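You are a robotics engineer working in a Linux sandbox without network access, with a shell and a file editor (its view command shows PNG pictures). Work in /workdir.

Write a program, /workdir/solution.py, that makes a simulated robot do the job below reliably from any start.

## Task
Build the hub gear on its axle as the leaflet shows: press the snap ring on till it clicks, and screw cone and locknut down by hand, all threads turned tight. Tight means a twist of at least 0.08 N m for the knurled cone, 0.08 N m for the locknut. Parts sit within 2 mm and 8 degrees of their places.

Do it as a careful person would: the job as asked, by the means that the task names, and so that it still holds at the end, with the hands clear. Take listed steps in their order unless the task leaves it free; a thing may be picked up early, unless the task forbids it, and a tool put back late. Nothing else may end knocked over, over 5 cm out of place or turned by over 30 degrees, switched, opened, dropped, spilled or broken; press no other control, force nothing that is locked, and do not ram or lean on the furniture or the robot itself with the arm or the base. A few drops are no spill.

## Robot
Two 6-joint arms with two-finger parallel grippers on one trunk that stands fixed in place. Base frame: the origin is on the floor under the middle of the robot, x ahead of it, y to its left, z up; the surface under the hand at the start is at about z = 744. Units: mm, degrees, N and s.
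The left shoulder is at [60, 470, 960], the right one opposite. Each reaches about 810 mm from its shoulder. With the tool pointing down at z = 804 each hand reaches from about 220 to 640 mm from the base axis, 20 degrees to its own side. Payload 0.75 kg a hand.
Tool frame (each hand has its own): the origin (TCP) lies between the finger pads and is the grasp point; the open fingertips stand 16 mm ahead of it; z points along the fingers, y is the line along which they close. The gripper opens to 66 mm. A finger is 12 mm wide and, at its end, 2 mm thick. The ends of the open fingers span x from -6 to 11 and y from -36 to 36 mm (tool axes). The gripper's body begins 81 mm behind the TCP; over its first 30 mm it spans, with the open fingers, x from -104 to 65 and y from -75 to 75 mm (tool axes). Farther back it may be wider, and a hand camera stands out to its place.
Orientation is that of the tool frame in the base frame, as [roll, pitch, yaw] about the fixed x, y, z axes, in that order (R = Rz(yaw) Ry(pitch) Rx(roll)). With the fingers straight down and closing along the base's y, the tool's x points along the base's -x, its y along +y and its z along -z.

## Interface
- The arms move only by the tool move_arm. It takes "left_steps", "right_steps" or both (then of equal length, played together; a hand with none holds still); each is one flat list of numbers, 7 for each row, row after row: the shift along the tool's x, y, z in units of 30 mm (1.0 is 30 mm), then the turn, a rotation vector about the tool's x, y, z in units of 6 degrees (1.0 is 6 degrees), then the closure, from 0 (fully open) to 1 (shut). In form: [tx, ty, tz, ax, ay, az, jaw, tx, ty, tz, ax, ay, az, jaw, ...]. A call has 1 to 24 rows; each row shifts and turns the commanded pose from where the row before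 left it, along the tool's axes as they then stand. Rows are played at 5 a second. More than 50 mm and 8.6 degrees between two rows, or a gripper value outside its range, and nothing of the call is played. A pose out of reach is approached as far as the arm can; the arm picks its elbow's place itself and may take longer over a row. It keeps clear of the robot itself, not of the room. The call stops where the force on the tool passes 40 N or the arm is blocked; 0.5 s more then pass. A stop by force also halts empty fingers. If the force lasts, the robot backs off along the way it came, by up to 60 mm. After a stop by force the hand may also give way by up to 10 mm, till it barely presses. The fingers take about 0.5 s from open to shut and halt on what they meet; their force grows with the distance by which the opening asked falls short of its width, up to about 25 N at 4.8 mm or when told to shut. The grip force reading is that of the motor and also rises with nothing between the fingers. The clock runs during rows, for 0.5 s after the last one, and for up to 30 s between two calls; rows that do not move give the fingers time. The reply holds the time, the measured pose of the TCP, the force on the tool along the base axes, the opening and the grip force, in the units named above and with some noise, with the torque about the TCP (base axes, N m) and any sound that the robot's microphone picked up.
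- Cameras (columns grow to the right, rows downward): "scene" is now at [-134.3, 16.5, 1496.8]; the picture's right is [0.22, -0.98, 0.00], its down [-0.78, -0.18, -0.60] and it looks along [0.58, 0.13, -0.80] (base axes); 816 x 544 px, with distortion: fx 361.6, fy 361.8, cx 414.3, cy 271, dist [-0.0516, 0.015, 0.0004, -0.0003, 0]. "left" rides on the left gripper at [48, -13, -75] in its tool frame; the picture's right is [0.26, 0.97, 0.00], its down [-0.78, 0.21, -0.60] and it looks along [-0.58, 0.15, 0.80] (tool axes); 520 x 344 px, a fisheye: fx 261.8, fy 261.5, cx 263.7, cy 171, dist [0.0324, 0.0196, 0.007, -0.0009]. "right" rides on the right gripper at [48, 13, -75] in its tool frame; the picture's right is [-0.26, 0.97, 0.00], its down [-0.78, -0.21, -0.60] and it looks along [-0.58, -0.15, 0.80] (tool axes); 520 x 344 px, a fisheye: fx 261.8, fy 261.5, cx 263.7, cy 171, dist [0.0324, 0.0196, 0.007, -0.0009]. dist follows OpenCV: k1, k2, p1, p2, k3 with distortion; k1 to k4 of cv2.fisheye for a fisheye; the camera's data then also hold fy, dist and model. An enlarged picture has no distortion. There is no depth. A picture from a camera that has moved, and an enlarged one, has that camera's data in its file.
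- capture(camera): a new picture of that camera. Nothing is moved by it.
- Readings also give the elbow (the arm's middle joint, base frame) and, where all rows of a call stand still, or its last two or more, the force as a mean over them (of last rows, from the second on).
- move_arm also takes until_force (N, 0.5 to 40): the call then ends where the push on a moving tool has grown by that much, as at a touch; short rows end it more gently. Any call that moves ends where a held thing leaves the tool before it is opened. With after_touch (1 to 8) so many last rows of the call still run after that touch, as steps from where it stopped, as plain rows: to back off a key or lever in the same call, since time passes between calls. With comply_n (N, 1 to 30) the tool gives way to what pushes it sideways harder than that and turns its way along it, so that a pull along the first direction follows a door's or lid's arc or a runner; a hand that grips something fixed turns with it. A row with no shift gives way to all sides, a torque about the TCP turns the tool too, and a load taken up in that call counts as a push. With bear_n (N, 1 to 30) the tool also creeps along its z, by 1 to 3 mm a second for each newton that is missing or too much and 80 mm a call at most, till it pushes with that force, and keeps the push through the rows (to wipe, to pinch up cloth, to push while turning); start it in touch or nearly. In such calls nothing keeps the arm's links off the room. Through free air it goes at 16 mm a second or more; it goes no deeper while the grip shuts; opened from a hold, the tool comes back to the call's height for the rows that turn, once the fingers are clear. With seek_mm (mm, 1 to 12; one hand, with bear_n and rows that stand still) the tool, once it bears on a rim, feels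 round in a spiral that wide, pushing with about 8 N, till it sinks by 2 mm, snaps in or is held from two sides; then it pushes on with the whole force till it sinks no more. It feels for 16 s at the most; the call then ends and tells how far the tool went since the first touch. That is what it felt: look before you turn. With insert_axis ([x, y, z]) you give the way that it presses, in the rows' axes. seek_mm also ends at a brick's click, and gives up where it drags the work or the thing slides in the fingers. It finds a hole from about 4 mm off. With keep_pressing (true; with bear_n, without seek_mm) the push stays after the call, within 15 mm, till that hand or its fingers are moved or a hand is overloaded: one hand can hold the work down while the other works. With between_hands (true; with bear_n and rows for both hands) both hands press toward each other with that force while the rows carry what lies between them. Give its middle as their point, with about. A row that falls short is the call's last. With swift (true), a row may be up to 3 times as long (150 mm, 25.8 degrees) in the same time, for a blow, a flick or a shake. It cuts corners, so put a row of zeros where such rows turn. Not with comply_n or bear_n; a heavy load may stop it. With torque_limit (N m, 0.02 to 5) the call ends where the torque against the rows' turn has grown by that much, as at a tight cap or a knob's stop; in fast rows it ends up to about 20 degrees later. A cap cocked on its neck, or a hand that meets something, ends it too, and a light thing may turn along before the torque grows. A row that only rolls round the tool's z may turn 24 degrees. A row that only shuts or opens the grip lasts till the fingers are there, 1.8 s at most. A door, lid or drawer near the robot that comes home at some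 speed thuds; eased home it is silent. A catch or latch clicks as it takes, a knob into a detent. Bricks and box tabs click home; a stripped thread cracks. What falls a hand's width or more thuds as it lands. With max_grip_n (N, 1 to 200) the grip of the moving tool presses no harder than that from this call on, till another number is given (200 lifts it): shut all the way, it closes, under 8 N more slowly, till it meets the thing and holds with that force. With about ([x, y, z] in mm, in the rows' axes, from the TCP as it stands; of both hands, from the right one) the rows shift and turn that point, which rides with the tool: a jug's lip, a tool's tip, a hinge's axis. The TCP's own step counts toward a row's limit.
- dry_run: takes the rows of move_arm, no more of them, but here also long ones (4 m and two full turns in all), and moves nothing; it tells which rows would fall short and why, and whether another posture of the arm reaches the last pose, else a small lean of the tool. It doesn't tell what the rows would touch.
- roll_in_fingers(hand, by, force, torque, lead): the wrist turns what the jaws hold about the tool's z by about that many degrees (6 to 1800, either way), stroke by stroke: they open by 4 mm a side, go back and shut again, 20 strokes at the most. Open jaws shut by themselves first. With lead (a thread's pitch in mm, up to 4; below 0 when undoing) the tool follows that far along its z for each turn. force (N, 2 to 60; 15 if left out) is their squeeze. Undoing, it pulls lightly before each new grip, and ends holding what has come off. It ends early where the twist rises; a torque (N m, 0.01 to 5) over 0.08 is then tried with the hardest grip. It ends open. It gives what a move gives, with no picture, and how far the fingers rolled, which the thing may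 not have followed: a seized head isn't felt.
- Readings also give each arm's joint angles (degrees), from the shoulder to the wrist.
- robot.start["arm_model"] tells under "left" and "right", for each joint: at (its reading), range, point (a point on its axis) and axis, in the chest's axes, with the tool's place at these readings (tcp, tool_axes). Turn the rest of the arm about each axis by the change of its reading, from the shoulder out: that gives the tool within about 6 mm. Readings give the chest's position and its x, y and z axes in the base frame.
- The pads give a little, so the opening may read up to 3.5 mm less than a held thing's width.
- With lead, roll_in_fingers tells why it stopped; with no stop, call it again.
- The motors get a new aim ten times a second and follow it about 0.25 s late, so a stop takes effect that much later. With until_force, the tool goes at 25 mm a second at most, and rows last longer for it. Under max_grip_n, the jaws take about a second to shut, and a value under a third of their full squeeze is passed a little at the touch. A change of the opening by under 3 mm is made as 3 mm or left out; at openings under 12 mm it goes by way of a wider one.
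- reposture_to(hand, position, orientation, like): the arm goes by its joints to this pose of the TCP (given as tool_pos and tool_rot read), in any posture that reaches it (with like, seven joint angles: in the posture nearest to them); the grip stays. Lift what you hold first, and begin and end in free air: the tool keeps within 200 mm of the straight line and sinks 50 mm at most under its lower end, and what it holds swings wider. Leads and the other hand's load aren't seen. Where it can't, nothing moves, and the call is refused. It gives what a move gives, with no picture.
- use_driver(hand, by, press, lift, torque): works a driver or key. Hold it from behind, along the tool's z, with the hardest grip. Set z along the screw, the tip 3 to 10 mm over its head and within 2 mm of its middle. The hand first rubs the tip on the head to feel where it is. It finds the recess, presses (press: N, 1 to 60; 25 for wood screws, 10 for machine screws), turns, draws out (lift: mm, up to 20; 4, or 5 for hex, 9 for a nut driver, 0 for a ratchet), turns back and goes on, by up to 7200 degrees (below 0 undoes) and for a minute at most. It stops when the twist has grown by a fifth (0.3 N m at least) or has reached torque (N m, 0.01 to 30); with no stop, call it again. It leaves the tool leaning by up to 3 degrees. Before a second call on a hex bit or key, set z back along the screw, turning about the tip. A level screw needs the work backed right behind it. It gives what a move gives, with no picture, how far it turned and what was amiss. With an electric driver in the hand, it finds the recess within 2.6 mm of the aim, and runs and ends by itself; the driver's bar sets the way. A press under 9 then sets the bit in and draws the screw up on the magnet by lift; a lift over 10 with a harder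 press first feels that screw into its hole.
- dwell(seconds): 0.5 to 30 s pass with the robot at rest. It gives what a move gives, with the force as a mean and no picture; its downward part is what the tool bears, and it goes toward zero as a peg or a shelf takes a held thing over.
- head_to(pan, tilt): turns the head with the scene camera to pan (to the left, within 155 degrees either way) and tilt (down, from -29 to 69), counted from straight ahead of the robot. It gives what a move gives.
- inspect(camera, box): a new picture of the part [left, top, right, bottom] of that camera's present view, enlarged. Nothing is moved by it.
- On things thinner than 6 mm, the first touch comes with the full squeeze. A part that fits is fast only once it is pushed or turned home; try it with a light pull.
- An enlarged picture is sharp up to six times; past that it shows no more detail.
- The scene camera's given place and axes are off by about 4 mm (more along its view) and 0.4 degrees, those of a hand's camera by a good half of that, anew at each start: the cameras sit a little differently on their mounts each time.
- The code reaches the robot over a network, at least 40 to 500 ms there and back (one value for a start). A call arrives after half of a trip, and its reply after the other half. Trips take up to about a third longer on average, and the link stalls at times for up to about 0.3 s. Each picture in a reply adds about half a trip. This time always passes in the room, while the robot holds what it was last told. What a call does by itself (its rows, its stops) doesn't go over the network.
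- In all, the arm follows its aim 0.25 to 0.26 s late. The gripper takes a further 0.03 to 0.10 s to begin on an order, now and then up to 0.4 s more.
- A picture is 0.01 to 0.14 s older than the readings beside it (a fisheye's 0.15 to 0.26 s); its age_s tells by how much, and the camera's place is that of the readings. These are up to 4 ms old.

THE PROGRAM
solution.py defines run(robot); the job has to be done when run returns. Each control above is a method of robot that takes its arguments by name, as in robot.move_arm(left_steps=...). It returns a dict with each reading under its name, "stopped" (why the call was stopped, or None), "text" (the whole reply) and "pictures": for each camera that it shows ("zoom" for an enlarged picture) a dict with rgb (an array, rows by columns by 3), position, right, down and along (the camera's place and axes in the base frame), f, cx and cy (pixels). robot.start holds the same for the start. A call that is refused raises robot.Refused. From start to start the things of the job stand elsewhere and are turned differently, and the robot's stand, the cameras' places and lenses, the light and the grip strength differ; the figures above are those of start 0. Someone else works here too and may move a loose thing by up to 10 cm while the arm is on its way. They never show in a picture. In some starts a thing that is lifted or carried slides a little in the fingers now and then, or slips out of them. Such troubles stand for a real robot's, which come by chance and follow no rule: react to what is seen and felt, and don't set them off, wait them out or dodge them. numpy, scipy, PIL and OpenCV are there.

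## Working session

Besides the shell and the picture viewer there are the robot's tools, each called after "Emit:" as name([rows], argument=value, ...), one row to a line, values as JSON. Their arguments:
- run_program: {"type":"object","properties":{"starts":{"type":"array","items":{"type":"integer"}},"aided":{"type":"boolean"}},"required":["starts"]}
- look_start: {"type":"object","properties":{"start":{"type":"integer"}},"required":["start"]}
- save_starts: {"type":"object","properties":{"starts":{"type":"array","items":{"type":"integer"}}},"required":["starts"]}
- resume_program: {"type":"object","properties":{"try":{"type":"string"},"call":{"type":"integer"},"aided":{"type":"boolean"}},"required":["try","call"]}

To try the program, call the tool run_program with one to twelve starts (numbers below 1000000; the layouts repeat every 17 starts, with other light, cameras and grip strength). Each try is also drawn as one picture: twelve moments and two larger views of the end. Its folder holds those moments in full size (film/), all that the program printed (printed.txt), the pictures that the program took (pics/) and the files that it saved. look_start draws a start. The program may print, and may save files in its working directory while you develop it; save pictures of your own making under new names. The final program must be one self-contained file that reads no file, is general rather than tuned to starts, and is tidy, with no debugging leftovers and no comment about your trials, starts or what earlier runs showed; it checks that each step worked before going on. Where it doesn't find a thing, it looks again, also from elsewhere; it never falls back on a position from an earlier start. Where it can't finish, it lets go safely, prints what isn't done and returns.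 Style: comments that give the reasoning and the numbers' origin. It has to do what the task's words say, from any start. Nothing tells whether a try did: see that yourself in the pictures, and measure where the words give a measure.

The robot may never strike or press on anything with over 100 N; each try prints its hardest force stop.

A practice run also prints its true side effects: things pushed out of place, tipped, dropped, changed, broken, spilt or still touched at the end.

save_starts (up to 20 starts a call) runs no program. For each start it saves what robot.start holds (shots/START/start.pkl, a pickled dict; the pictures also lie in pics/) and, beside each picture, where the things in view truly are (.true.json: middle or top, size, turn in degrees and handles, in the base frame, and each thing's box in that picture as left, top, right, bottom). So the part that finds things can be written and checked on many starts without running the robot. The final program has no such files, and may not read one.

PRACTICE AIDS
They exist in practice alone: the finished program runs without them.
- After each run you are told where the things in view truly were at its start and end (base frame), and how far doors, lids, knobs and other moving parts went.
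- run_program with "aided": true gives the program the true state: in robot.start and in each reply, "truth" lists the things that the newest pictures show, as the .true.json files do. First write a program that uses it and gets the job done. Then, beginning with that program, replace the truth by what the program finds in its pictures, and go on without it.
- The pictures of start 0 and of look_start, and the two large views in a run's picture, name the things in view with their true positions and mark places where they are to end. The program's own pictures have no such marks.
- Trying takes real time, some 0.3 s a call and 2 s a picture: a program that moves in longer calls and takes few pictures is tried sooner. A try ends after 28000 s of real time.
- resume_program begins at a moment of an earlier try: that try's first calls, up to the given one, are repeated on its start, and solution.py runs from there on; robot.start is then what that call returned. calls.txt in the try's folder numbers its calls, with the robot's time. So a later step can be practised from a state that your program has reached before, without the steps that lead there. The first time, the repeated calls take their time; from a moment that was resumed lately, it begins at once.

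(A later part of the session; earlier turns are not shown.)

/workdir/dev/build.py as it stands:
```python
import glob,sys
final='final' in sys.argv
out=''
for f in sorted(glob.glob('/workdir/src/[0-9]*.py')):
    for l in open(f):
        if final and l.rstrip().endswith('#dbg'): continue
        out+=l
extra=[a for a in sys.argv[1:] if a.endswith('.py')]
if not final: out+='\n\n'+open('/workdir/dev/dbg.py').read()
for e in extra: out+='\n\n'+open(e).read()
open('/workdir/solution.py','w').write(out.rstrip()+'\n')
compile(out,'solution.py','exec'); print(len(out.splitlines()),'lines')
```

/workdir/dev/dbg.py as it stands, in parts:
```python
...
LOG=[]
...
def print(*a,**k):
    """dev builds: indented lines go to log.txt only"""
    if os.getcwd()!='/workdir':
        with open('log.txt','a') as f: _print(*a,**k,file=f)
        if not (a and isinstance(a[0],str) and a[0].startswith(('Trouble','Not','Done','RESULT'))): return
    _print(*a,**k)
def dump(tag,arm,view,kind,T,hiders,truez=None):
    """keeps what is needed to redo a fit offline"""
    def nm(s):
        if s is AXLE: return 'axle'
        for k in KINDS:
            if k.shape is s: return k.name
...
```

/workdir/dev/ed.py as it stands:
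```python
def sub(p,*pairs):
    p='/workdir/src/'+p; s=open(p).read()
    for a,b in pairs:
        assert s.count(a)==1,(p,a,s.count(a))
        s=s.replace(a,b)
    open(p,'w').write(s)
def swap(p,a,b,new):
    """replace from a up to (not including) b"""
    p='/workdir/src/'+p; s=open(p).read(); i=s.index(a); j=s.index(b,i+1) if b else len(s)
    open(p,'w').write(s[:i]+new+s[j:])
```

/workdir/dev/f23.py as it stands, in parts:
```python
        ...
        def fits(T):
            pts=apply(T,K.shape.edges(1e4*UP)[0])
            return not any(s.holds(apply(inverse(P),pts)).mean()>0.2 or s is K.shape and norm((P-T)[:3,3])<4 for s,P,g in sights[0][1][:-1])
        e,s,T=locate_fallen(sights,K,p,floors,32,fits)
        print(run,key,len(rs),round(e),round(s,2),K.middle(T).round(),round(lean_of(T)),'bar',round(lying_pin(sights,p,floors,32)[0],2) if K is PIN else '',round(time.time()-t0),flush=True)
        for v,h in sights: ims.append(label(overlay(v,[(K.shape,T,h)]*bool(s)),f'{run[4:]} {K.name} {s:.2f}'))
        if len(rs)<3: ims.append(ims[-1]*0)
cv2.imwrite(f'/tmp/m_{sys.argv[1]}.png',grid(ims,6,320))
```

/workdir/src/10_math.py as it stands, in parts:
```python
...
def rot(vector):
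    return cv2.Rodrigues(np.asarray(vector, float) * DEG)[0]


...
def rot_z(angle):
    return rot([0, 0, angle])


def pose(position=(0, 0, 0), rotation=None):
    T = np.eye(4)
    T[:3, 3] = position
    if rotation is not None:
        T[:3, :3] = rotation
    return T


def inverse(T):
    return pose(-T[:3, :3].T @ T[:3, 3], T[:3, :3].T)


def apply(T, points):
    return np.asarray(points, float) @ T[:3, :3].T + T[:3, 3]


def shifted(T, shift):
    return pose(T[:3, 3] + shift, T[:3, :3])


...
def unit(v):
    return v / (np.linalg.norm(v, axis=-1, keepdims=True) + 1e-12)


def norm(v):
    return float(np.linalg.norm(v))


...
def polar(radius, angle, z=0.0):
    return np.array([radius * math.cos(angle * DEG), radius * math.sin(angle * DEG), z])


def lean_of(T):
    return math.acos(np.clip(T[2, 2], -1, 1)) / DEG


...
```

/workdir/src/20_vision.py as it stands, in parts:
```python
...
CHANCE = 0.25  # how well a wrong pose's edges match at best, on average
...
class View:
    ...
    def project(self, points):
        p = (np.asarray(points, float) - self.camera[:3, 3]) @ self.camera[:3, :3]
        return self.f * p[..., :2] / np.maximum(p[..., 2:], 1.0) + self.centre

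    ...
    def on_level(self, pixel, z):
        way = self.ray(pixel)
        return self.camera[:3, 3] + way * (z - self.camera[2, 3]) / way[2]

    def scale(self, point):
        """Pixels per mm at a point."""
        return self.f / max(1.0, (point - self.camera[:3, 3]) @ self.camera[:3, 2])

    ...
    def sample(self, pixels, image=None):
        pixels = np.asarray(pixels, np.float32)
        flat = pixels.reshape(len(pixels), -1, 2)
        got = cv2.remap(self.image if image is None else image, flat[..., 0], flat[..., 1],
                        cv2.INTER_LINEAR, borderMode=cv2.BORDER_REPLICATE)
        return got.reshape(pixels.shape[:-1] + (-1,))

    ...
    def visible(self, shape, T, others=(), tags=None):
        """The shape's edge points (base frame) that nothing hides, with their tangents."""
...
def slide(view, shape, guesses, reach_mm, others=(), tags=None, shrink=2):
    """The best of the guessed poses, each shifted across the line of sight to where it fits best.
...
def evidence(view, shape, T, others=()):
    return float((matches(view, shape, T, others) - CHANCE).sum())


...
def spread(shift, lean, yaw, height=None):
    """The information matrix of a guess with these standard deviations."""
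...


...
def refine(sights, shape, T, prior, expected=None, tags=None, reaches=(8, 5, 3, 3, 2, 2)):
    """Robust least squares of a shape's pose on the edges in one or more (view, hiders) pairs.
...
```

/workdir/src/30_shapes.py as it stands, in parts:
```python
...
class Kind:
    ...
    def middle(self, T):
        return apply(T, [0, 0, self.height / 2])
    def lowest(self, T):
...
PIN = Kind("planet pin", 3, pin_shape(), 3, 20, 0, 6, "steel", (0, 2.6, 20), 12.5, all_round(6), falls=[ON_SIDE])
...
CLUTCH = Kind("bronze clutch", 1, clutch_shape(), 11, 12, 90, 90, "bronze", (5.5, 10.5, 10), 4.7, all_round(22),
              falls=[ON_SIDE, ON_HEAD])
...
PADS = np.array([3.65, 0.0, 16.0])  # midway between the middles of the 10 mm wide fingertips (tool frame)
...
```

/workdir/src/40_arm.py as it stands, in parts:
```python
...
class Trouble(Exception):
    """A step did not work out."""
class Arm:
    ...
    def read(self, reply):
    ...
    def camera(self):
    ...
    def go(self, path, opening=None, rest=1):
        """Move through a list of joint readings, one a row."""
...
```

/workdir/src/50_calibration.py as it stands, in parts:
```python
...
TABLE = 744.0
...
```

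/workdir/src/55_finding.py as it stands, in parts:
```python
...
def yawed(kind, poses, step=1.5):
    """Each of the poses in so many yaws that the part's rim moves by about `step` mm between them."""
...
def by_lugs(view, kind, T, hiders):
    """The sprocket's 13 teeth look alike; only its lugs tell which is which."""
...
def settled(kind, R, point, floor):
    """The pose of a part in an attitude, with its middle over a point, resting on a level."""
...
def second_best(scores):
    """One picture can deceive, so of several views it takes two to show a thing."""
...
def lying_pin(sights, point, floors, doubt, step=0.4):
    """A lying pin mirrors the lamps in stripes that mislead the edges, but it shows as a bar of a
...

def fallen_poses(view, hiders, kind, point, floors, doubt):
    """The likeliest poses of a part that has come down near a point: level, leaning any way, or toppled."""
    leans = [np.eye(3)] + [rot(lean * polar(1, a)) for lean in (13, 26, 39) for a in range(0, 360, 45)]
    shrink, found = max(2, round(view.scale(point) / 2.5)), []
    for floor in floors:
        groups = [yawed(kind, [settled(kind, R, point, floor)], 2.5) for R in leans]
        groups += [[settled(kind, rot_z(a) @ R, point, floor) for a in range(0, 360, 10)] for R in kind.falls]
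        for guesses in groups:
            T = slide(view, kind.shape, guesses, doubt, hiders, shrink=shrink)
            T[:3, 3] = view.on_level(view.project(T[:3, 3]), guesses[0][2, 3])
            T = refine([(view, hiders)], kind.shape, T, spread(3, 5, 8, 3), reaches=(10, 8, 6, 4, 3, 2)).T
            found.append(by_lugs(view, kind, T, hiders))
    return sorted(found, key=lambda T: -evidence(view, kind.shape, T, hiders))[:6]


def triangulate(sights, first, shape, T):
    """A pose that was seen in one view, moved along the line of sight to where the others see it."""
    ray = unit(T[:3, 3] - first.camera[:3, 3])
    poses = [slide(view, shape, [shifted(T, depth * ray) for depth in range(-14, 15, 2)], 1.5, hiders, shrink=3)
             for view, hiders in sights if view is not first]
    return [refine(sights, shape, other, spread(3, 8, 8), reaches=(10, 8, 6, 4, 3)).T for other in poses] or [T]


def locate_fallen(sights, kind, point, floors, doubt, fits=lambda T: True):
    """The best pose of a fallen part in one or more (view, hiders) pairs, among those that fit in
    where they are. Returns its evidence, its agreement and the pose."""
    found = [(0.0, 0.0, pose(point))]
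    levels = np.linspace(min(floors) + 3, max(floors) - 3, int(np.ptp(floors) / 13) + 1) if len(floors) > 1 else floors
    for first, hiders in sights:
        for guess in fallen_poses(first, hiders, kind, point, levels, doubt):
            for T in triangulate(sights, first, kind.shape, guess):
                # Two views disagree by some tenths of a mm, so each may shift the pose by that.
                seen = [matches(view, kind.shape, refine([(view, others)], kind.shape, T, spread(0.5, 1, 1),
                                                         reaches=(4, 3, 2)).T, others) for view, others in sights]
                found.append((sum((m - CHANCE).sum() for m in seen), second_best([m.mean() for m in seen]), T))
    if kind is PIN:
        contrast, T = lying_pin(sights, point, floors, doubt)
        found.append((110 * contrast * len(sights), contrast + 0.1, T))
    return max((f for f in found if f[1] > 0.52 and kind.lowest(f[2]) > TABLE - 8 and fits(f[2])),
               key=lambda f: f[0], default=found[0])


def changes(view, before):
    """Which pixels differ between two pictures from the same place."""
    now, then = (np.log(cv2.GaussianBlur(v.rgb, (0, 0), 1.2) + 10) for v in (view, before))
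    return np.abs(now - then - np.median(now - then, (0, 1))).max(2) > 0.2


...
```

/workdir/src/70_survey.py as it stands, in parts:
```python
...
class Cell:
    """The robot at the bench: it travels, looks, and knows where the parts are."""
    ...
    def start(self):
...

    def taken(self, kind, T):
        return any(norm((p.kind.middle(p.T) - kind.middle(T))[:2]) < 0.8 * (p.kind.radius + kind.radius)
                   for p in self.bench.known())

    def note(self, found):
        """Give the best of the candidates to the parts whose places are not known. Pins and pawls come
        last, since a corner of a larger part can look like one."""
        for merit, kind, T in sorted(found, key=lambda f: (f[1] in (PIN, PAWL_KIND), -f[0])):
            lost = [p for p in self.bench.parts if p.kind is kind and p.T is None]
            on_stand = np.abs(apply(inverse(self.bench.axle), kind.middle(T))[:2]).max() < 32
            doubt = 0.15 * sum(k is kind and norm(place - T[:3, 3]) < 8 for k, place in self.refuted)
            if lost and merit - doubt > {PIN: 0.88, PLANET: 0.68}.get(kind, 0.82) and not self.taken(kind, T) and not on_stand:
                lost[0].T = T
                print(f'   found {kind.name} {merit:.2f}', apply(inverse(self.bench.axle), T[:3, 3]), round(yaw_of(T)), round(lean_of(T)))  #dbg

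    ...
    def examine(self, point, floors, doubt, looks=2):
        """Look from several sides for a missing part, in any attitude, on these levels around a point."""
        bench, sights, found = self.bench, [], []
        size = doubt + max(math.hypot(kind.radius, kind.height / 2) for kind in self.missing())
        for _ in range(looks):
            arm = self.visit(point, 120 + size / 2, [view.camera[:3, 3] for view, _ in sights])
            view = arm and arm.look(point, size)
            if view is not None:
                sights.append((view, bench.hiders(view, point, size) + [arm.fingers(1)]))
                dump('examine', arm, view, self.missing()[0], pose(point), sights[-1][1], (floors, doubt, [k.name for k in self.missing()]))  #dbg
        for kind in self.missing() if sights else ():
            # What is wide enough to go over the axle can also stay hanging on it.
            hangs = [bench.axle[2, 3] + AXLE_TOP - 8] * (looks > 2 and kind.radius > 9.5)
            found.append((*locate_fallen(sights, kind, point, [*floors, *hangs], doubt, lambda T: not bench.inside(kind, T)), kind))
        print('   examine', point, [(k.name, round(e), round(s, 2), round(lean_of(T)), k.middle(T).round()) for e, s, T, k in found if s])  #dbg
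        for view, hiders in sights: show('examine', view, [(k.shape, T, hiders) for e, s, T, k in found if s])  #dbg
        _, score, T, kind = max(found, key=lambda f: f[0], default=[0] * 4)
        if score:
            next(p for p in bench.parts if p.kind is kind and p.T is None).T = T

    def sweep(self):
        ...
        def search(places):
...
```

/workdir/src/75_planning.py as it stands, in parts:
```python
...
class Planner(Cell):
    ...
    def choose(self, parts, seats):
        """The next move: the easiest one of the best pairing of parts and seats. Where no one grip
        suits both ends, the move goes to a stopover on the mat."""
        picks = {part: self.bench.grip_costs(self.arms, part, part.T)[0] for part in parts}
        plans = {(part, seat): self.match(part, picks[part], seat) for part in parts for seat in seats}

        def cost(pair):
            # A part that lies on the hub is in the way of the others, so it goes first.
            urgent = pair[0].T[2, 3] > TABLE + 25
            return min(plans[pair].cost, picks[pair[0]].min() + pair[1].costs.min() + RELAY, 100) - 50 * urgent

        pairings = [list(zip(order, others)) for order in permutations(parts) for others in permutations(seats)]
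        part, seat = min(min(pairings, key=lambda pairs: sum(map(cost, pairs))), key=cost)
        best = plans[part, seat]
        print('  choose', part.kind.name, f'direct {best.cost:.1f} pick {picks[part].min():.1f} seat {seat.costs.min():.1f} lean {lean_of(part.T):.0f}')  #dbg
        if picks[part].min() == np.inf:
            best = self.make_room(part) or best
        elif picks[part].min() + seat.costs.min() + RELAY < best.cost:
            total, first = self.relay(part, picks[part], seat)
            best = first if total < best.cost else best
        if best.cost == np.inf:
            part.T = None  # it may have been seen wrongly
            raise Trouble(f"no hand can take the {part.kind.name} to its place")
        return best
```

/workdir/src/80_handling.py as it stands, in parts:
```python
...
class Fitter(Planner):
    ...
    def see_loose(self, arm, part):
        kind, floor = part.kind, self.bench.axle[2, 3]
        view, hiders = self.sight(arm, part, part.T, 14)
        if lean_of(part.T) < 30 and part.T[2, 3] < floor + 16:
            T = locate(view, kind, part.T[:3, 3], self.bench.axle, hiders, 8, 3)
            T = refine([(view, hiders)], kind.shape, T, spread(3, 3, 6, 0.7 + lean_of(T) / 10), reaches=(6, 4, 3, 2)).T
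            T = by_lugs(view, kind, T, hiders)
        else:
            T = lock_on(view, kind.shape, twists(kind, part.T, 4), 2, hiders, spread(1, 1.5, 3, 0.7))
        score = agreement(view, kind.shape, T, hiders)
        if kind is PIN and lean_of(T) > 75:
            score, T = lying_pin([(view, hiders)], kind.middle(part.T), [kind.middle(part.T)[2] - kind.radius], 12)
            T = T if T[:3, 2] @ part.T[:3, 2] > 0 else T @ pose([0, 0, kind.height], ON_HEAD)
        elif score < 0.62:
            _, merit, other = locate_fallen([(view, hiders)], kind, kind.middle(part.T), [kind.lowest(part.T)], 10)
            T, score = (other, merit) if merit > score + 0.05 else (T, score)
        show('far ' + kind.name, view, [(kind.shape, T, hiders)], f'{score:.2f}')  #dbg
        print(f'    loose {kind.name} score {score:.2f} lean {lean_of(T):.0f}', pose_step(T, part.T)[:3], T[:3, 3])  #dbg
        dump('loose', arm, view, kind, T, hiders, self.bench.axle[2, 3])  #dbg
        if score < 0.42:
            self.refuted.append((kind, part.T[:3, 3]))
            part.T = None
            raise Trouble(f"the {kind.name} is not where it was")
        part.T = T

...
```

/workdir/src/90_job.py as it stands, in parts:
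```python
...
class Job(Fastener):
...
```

```bash
cd /workdir; ls -la /tmp/m_*; sed -i "s#^        if len(rs)<3: ims.append(ims\[-1\]\*0)#        if len(rs)<3: ims.append(ims[-1]*0)\n        cv2.imwrite(f'/tmp/m_{sys.argv[1]}.png',grid(ims,6,320))#" dev/f23.py; export OMP_NUM_THREADS=1 OPENBLAS_NUM_THREADS=1; (timeout 400 python3 dev/f23.py 050_start5 &  timeout 400 python3 dev/f23.py 050_start8 050_start3 050_start12 050_start2; wait)
```

```text
-rw-r--r-- 1 agent agent  903960 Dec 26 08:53 /tmp/m_050_start5.png
-rw-r--r-- 1 agent agent 2931320 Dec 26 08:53 /tmp/m_050_start8.png
050_start8 ('planet pin', 198) 3 0 0.0 [ 427. -130.  801.] 0 bar 0.27 15
050_start8 ('planet pin', 201) 3 28 0.53 [ 418. -140.  796.] 40 bar 0.32 19
050_start3 ('planet pin', 198) 3 341 1.13 [ 519. -142.  791.] 90 bar 1.03 16
050_start3 ('planet pin', 200) 3 157 0.57 [ 531. -142.  805.] 90 bar 0.47 19
050_start3 ('planet pin', 201) 3 31 0.66 [ 525. -120.  782.] 6 bar 0.34 18
050_start12 ('planet pin', 198) 3 20 0.54 [ 473. -141.  787.] 26 bar 0.22 15
050_start12 ('planet pin', 201) 2 43 0.56 [ 477. -143.  786.] 34 bar 0.34 12
050_start2 ('planet pin', 198) 3 23 0.59 [471. -66. 783.] 11 bar 0.2 15
050_start5 ('gear ring', 201) 3 -5 0.52 [508. -21. 866.] 16 bar  152
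```

View /tmp/m_050_start8.png

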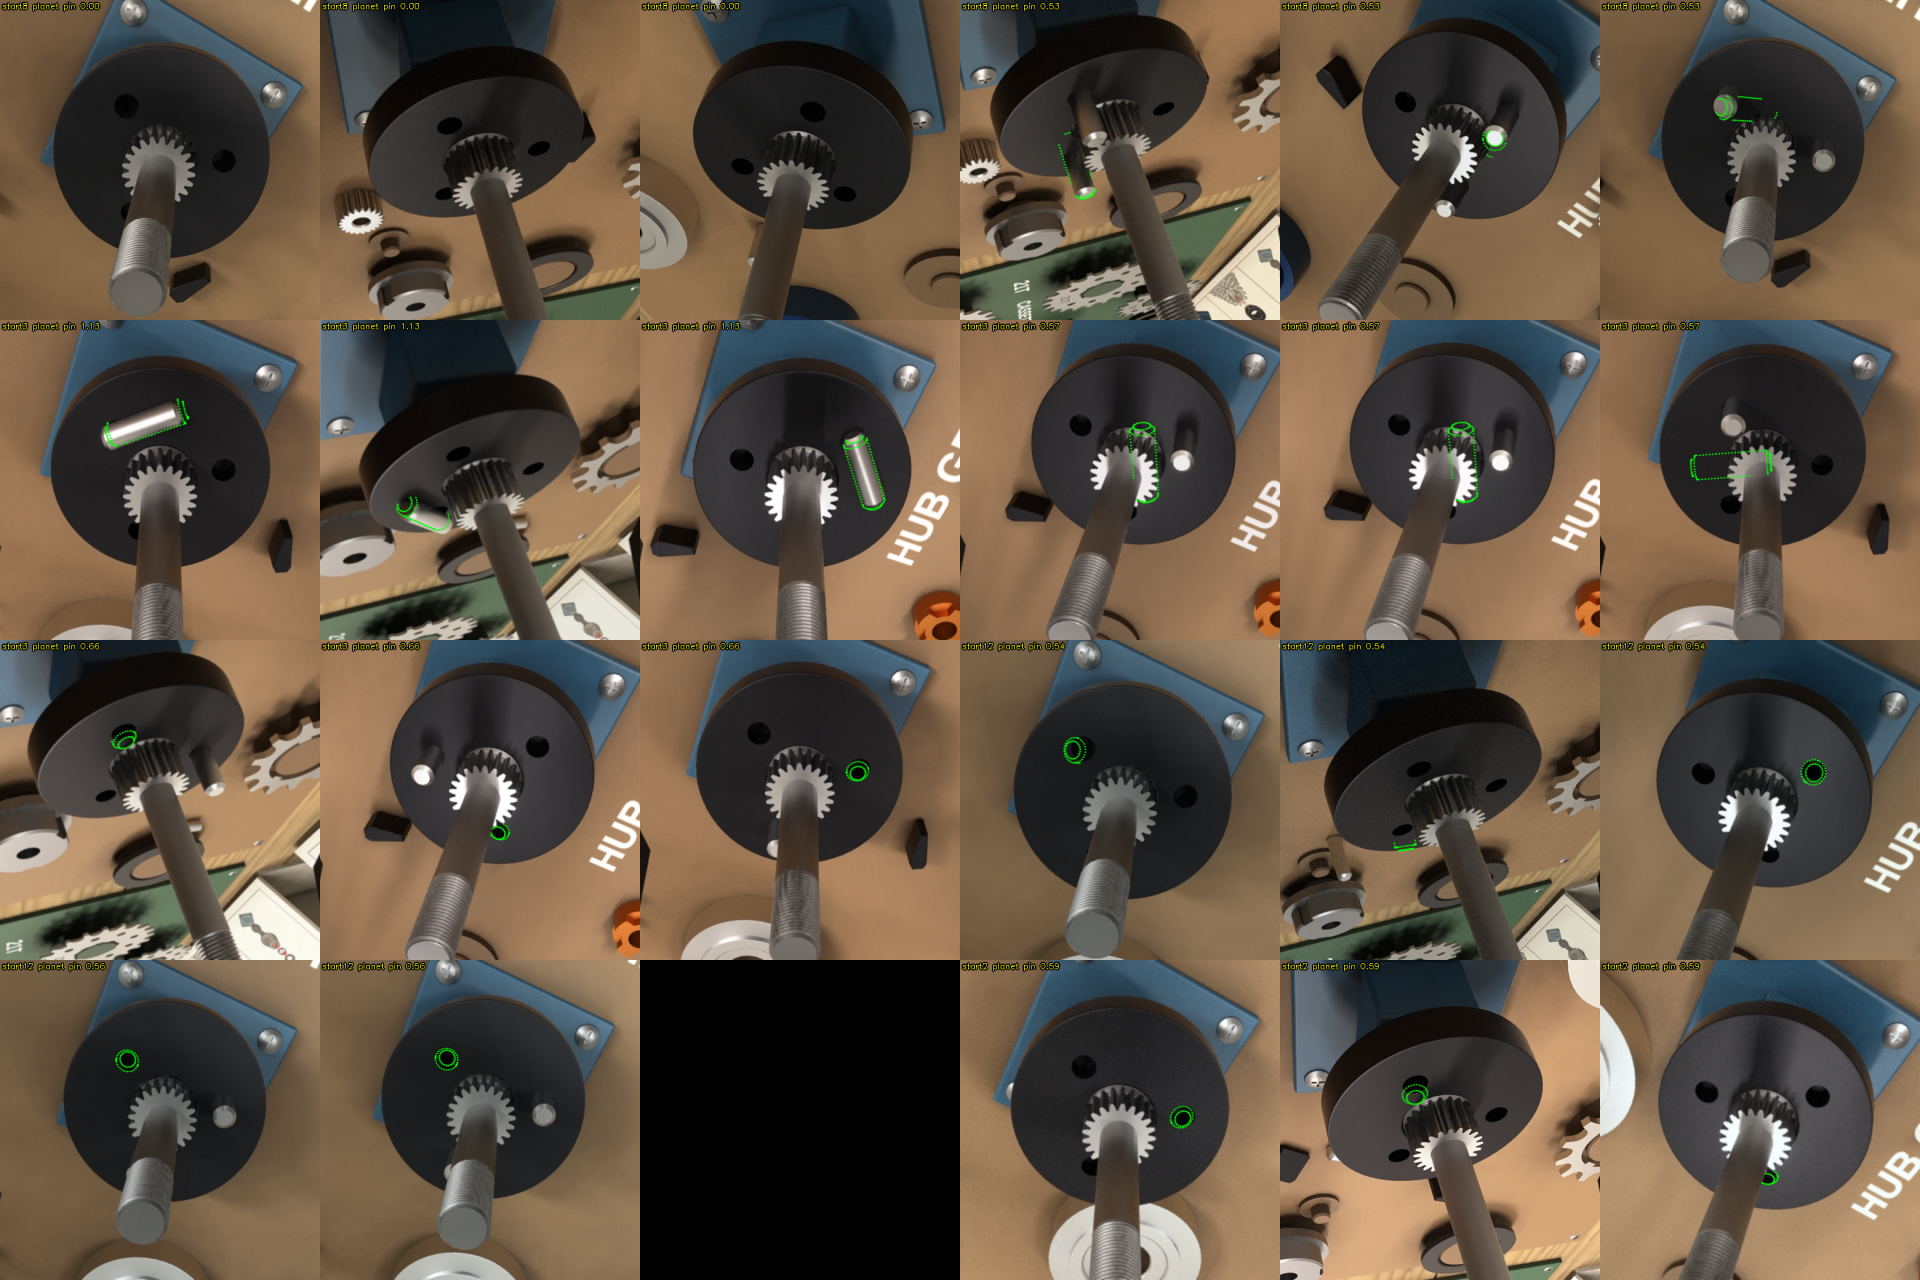

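View /tmp/m_050_start5.png

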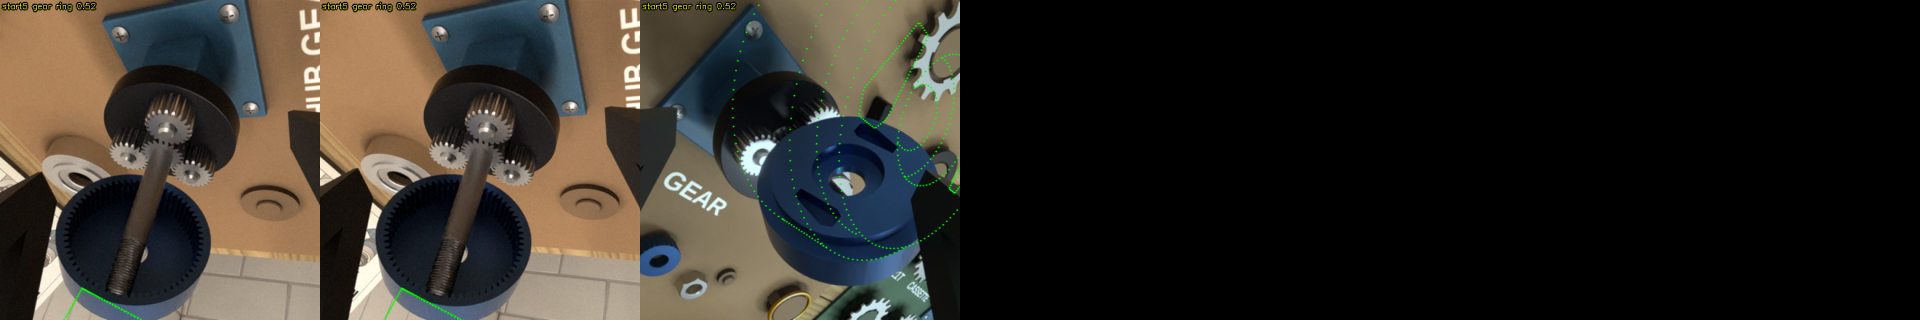

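```bash
cd /workdir; cat > /tmp/e3.py <<'E'
exec(open('/workdir/dev/ed.py').read())
swap('55_finding.py','def fallen_poses(','def changes(','''def fallen_poses(view, hiders, kind, point, floors, doubt):
    """The likeliest poses of a part that has come down near a point: level, leaning any way, or toppled."""
    leans = [np.eye(3)] + [rot(lean * polar(1, a)) for lean in (13, 26, 39) for a in range(0, 360, 45)]
    shrink, found = max(2, round(view.scale(point) / 2.5)), []

    def fit(guesses, reach):
        T = slide(view, kind.shape, guesses, reach, hiders, shrink=shrink)
        T[:3, 3] = view.on_level(view.project(T[:3, 3]), guesses[0][2, 3])
        return refine([(view, hiders)], kind.shape, T, spread(3, 5, 8, 3), reaches=(10, 8, 6, 4, 3, 2)).T

    for floor in floors:
        # The larger parts are nearly round, so a few yaws find them; all are tried on the best poses.
        groups = [yawed(kind, [settled(kind, R, point, floor)], 2.5)[:6 if kind.radius > 9 else None] for R in leans]
        groups += [[settled(kind, rot_z(a) @ R, point, floor) for a in range(0, 360, 10)] for R in kind.falls]
        found += [fit(guesses, doubt) for guesses in groups]
    found.sort(key=lambda T: -evidence(view, kind.shape, T, hiders))
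    return [by_lugs(view, kind, fit([T] + yawed(kind, [T], 1), 1), hiders) for T in found[:6]]


def triangulate(sights, first, shape, T):
    """A pose that was seen in one view, moved along the line of sight to where the others see it."""
    ray = unit(T[:3, 3] - first.camera[:3, 3])
    poses = [slide(view, shape, [shifted(T, depth * ray) for depth in range(-14, 15, 2)], 1.5, hiders, shrink=3)
             for view, hiders in sights if view is not first]
    return [refine(sights, shape, other, spread(3, 8, 8), reaches=(10, 8, 6, 4, 3)).T for other in poses] or [T]


def support(view, hiders, shape, T):
    """The evidence for a pose, and its agreement if hidden edges count as matched by chance. Two
    views disagree by some tenths of a mm, so the pose may shift by that."""
    T = refine([(view, hiders)], shape, T, spread(0.5, 1, 1), reaches=(4, 3, 2)).T
    total = evidence(view, shape, T, hiders)
    return total, CHANCE + total / len(view.visible(shape, T)[0])


def locate_fallen(sights, kind, point, floors, doubt, fits=lambda T: True):
    """The best pose of a fallen part in one or more (view, hiders) pairs, among those that fit in
    where they are. Returns its evidence, its agreement (0 if there is none) and the pose."""
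    found = []
    levels = np.linspace(min(floors) + 3, max(floors) - 3, int(np.ptp(floors) / 13) + 1) if len(floors) > 1 else floors
    for first, hiders in sights[:2]:
        for guess in fallen_poses(first, hiders, kind, point, levels, doubt):
            for T in triangulate(sights, first, kind.shape, guess):
                totals, scores = zip(*(support(*sight, kind.shape, T) for sight in sights))
                found.append((sum(totals), second_best(scores), T))
    if kind is PIN:
        contrast, T = lying_pin(sights, point, floors, doubt)
        found.append((110 * contrast * len(sights), contrast - 0.05, T))  # a pin shows about 110 edge points
    return max((f for f in found if f[1] > 0.48 and kind.lowest(f[2]) > TABLE - 8 and fits(f[2])),
               key=lambda f: f[0], default=(0.0, 0.0, None))


''')
E
python3 /tmp/e3.py; sed -i 's/K.middle(T).round(),round(lean_of(T)),/s and (K.middle(T).round(),round(lean_of(T))),/' dev/f23.py; export OMP_NUM_THREADS=1 OPENBLAS_NUM_THREADS=1; (timeout 570 python3 dev/f23.py 050_start10 049_start42 049_start37 050_start9 &  timeout 570 python3 dev/f23.py 050_start8 050_start3 050_start12 050_start2 050_start1 050_start6; wait)
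```

```text
050_start8 ('planet pin', 198) 3 0 0.0 0.0 bar 0.27 13
050_start9 ('pawl', 203) 2 189 0.7 (array([ 448., -126.,  844.]), 2) bar  15
050_start8 ('planet pin', 201) 3 0 0.0 0.0 bar 0.32 17
050_start9 ('pawl', 205) 2 160 0.63 (array([ 448., -123.,  832.]), 5) bar  16
050_start3 ('planet pin', 198) 3 341 0.98 (array([ 519., -142.,  791.]), 90) bar 1.03 14
050_start3 ('planet pin', 200) 3 47 0.49 (array([ 527., -149.,  801.]), 22) bar 0.47 16
050_start3 ('planet pin', 201) 3 0 0.0 0.0 bar 0.34 16
050_start12 ('planet pin', 198) 3 0 0.0 0.0 bar 0.22 14
050_start12 ('planet pin', 201) 2 0 0.0 0.0 bar 0.34 13
050_start2 ('planet pin', 198) 3 0 0.0 0.0 bar 0.2 15
050_start1 ('planet pin', 197) 3 0 0.0 0.0 bar 0.97 15
050_start6 ('planet pin', 198) 3 0 0.0 0.0 bar 0.27 14
050_start6 ('planet pin', 201) 3 0 0.0 0.0 bar 0.42 17
050_start6 ('ball ring', 205) 3 0 0.0 0.0 bar  18
```

View /tmp/m_050_start10.png

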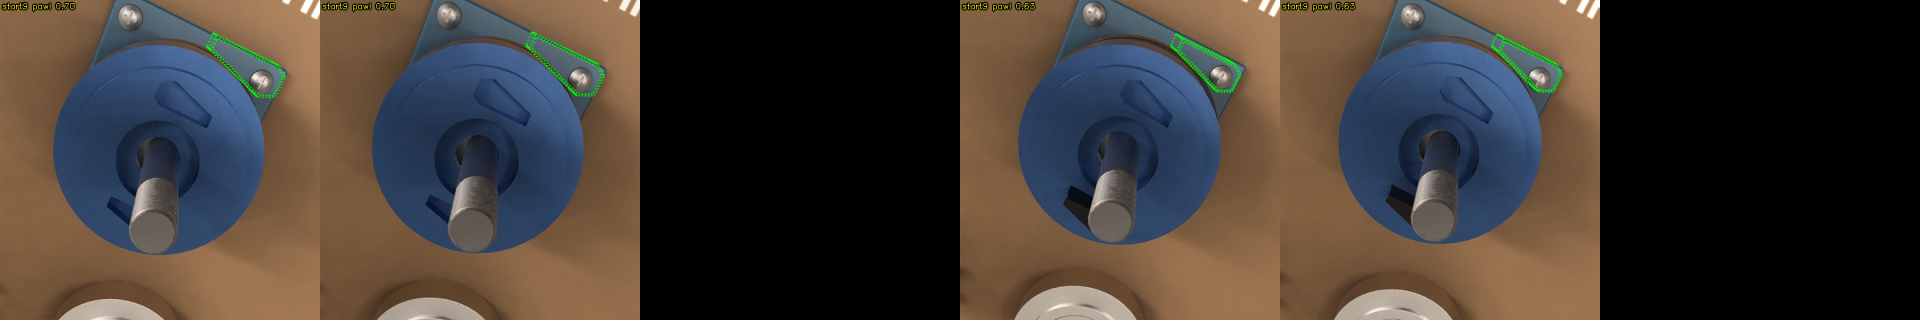

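```bash
cd /workdir; python3 - <<'E'
import cv2
im=cv2.imread('/tmp/m_050_start8.png'); print(im.shape)
cv2.imwrite('/tmp/m.png',im[im.shape[0]//3*2:])
E
```

```text
(1920, 1920, 3)
```

View /tmp/m.png

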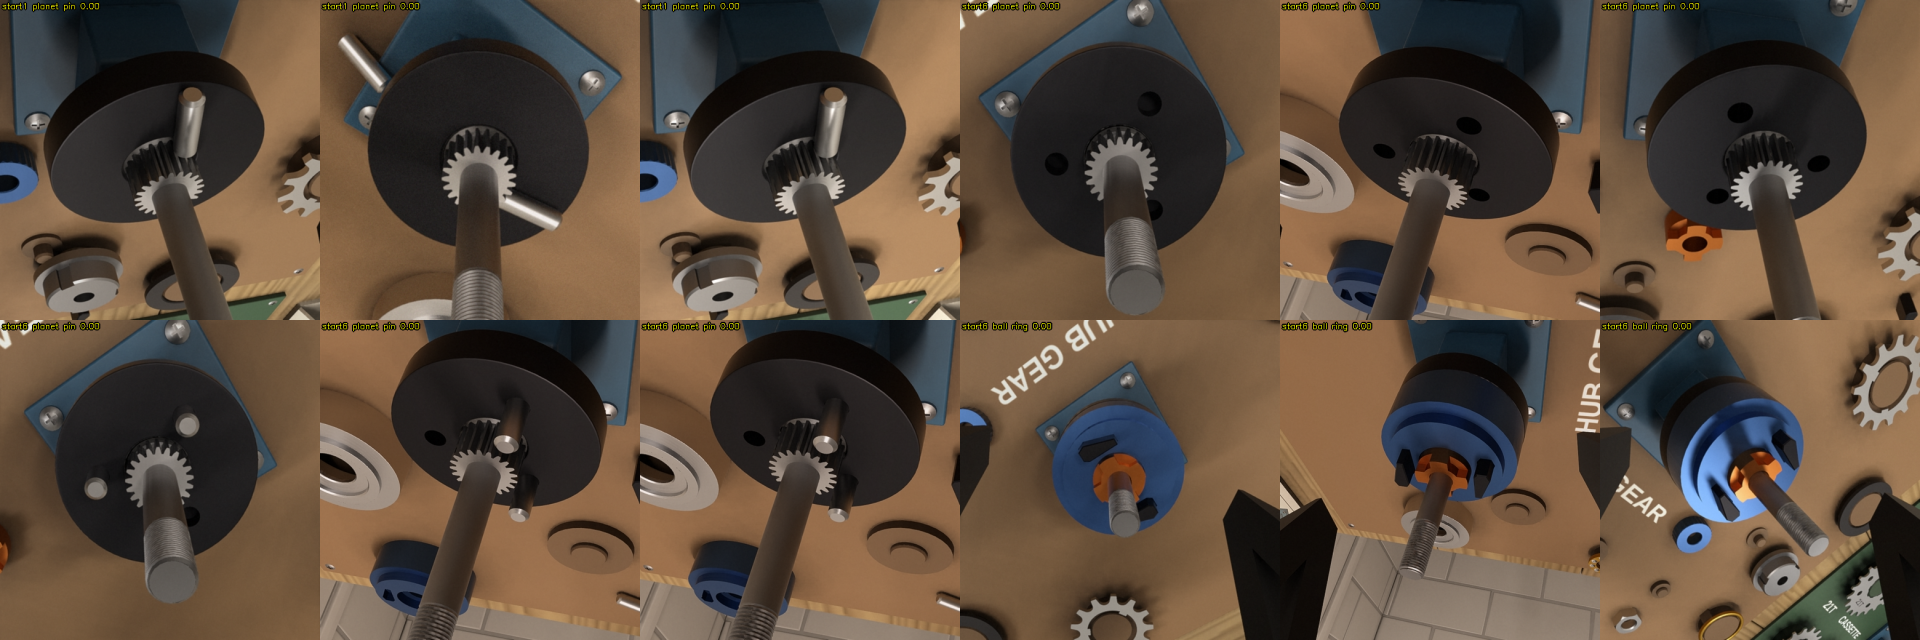

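```bash
cd /workdir; cat > /tmp/e4.py <<'E'
exec(open('/workdir/dev/ed.py').read())
sub('70_survey.py',
 ('''            doubt = 0.15 * sum(k is kind and norm(place - T[:3, 3]) < 8 for k, place in self.refuted)
            if lost and merit - doubt > {''','''            merit -= self.distrust(kind, T)
            if lost and merit > {'''),
 ('    def taken(self, kind, T):','''    def forget(self, part, why):
        self.refuted.append((part.kind, part.kind.middle(part.T)))
        part.T = None
        raise Trouble(why)

    def distrust(self, kind, T):
        """A find has to fit the better, the more often one in that place has come to nothing."""
        return 0.1 * sum(k is kind and norm(place - kind.middle(T)) < 8 for k, place in self.refuted)

    def taken(self, kind, T):'''),
 ('''        _, score, T, kind = max(found, key=lambda f: f[0], default=[0] * 4)
        if score:
            next(p for p in bench.parts if p.kind is kind and p.T is None).T = T
''','''        for _, score, T, kind in sorted(found, key=lambda f: -f[0]):
            if score and score - self.distrust(kind, T) > 0.48:
                next(p for p in bench.parts if p.kind is kind and p.T is None).T = T
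                return
'''))
sub('80_handling.py',('''            self.refuted.append((kind, part.T[:3, 3]))
            part.T = None
            raise Trouble(f"the {kind.name} is not where it was")''','''            self.forget(part, f"the {kind.name} is not where it was")'''))
sub('75_planning.py',('''            part.T = None  # it may have been seen wrongly
            raise Trouble(f"no hand can take the {part.kind.name} to its place")''','''            self.forget(part, f"no hand can take the {part.kind.name} to its place")'''))
s=open('/workdir/dev/dbg.py').read()
s=s.replace("""'RESULT'))): return
""","""'RESULT'))): return
        t=a[0].replace('; the commanded pose is now the measured one','').replace('Trouble: ','T: ')[:120]
        if t.startswith('T: '):
            if t in LOG or 'dropped' in t: return
            LOG.append(t)
        a=(t,)+a[1:]
""")
open('/workdir/dev/dbg.py','w').write(s)
E
python3 /tmp/e4.py; cat > dev/x51.py <<'E'
import random,re
LAST=CLUTCH; POOL=['ball cage','planet carrier','planet pin','planet pin','planet pin','planet gear','planet gear','gear ring','pawl','pawl','pawl','bronze clutch']; NDROP=4; SALT=0
_run=run
def run(robot):
    seed=int(re.search(r'start(\d+)',os.getcwd()).group(1)); rnd=random.Random(seed+SALT)
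    todo=rnd.sample(POOL,NDROP)
    travel=Cell.travel; troubles=[0]
    def dropping(self,arm,goal,opening=None,rest=2):
        if arm.part is None or arm.part.kind.name not in todo or troubles[0]: return travel(self,arm,goal,opening,rest)
        name=arm.part.kind.name; todo.remove(name); go=arm.go
        def cut(path,opening=None,rest=1):
            del arm.go
            k=rnd.randrange(2,len(path))
            if k>2: go(path[:k-2],rest=0)
            go(path[k-2:k+2],arm.width+8,rest=3)
            print('RESULT dropped',name,apply(inverse(self.bench.axle),apply(arm.tool,PADS)).round())
            arm.part=None
            raise Trouble('dropped')
        arm.go=cut
        travel(self,arm,goal,opening,rest)
    Cell.travel=dropping
    steps,survey,put=Job.steps,Cell.survey,Fitter.put
    def fewer(self):
        for kind,seats in steps(self):
            yield kind,seats
            if kind is LAST: return
    def counted(self):
        troubles[0]+=bool(self.first_views)
        if troubles[0]>5: print('Not done: too many troubles'); raise SystemError
        survey(self)
    def putting(self,plan):
        put(self,plan)
        if plan.part.built and not any(not p.built and (p.T is None or lean_of(p.T)>20) for p in self.bench.parts): troubles[0]=0
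    Job.steps,Cell.survey,Fitter.put=fewer,counted,putting
    _run(robot)
E
python3 dev/build.py dev/x51.py
```

```text
2500 lines
```

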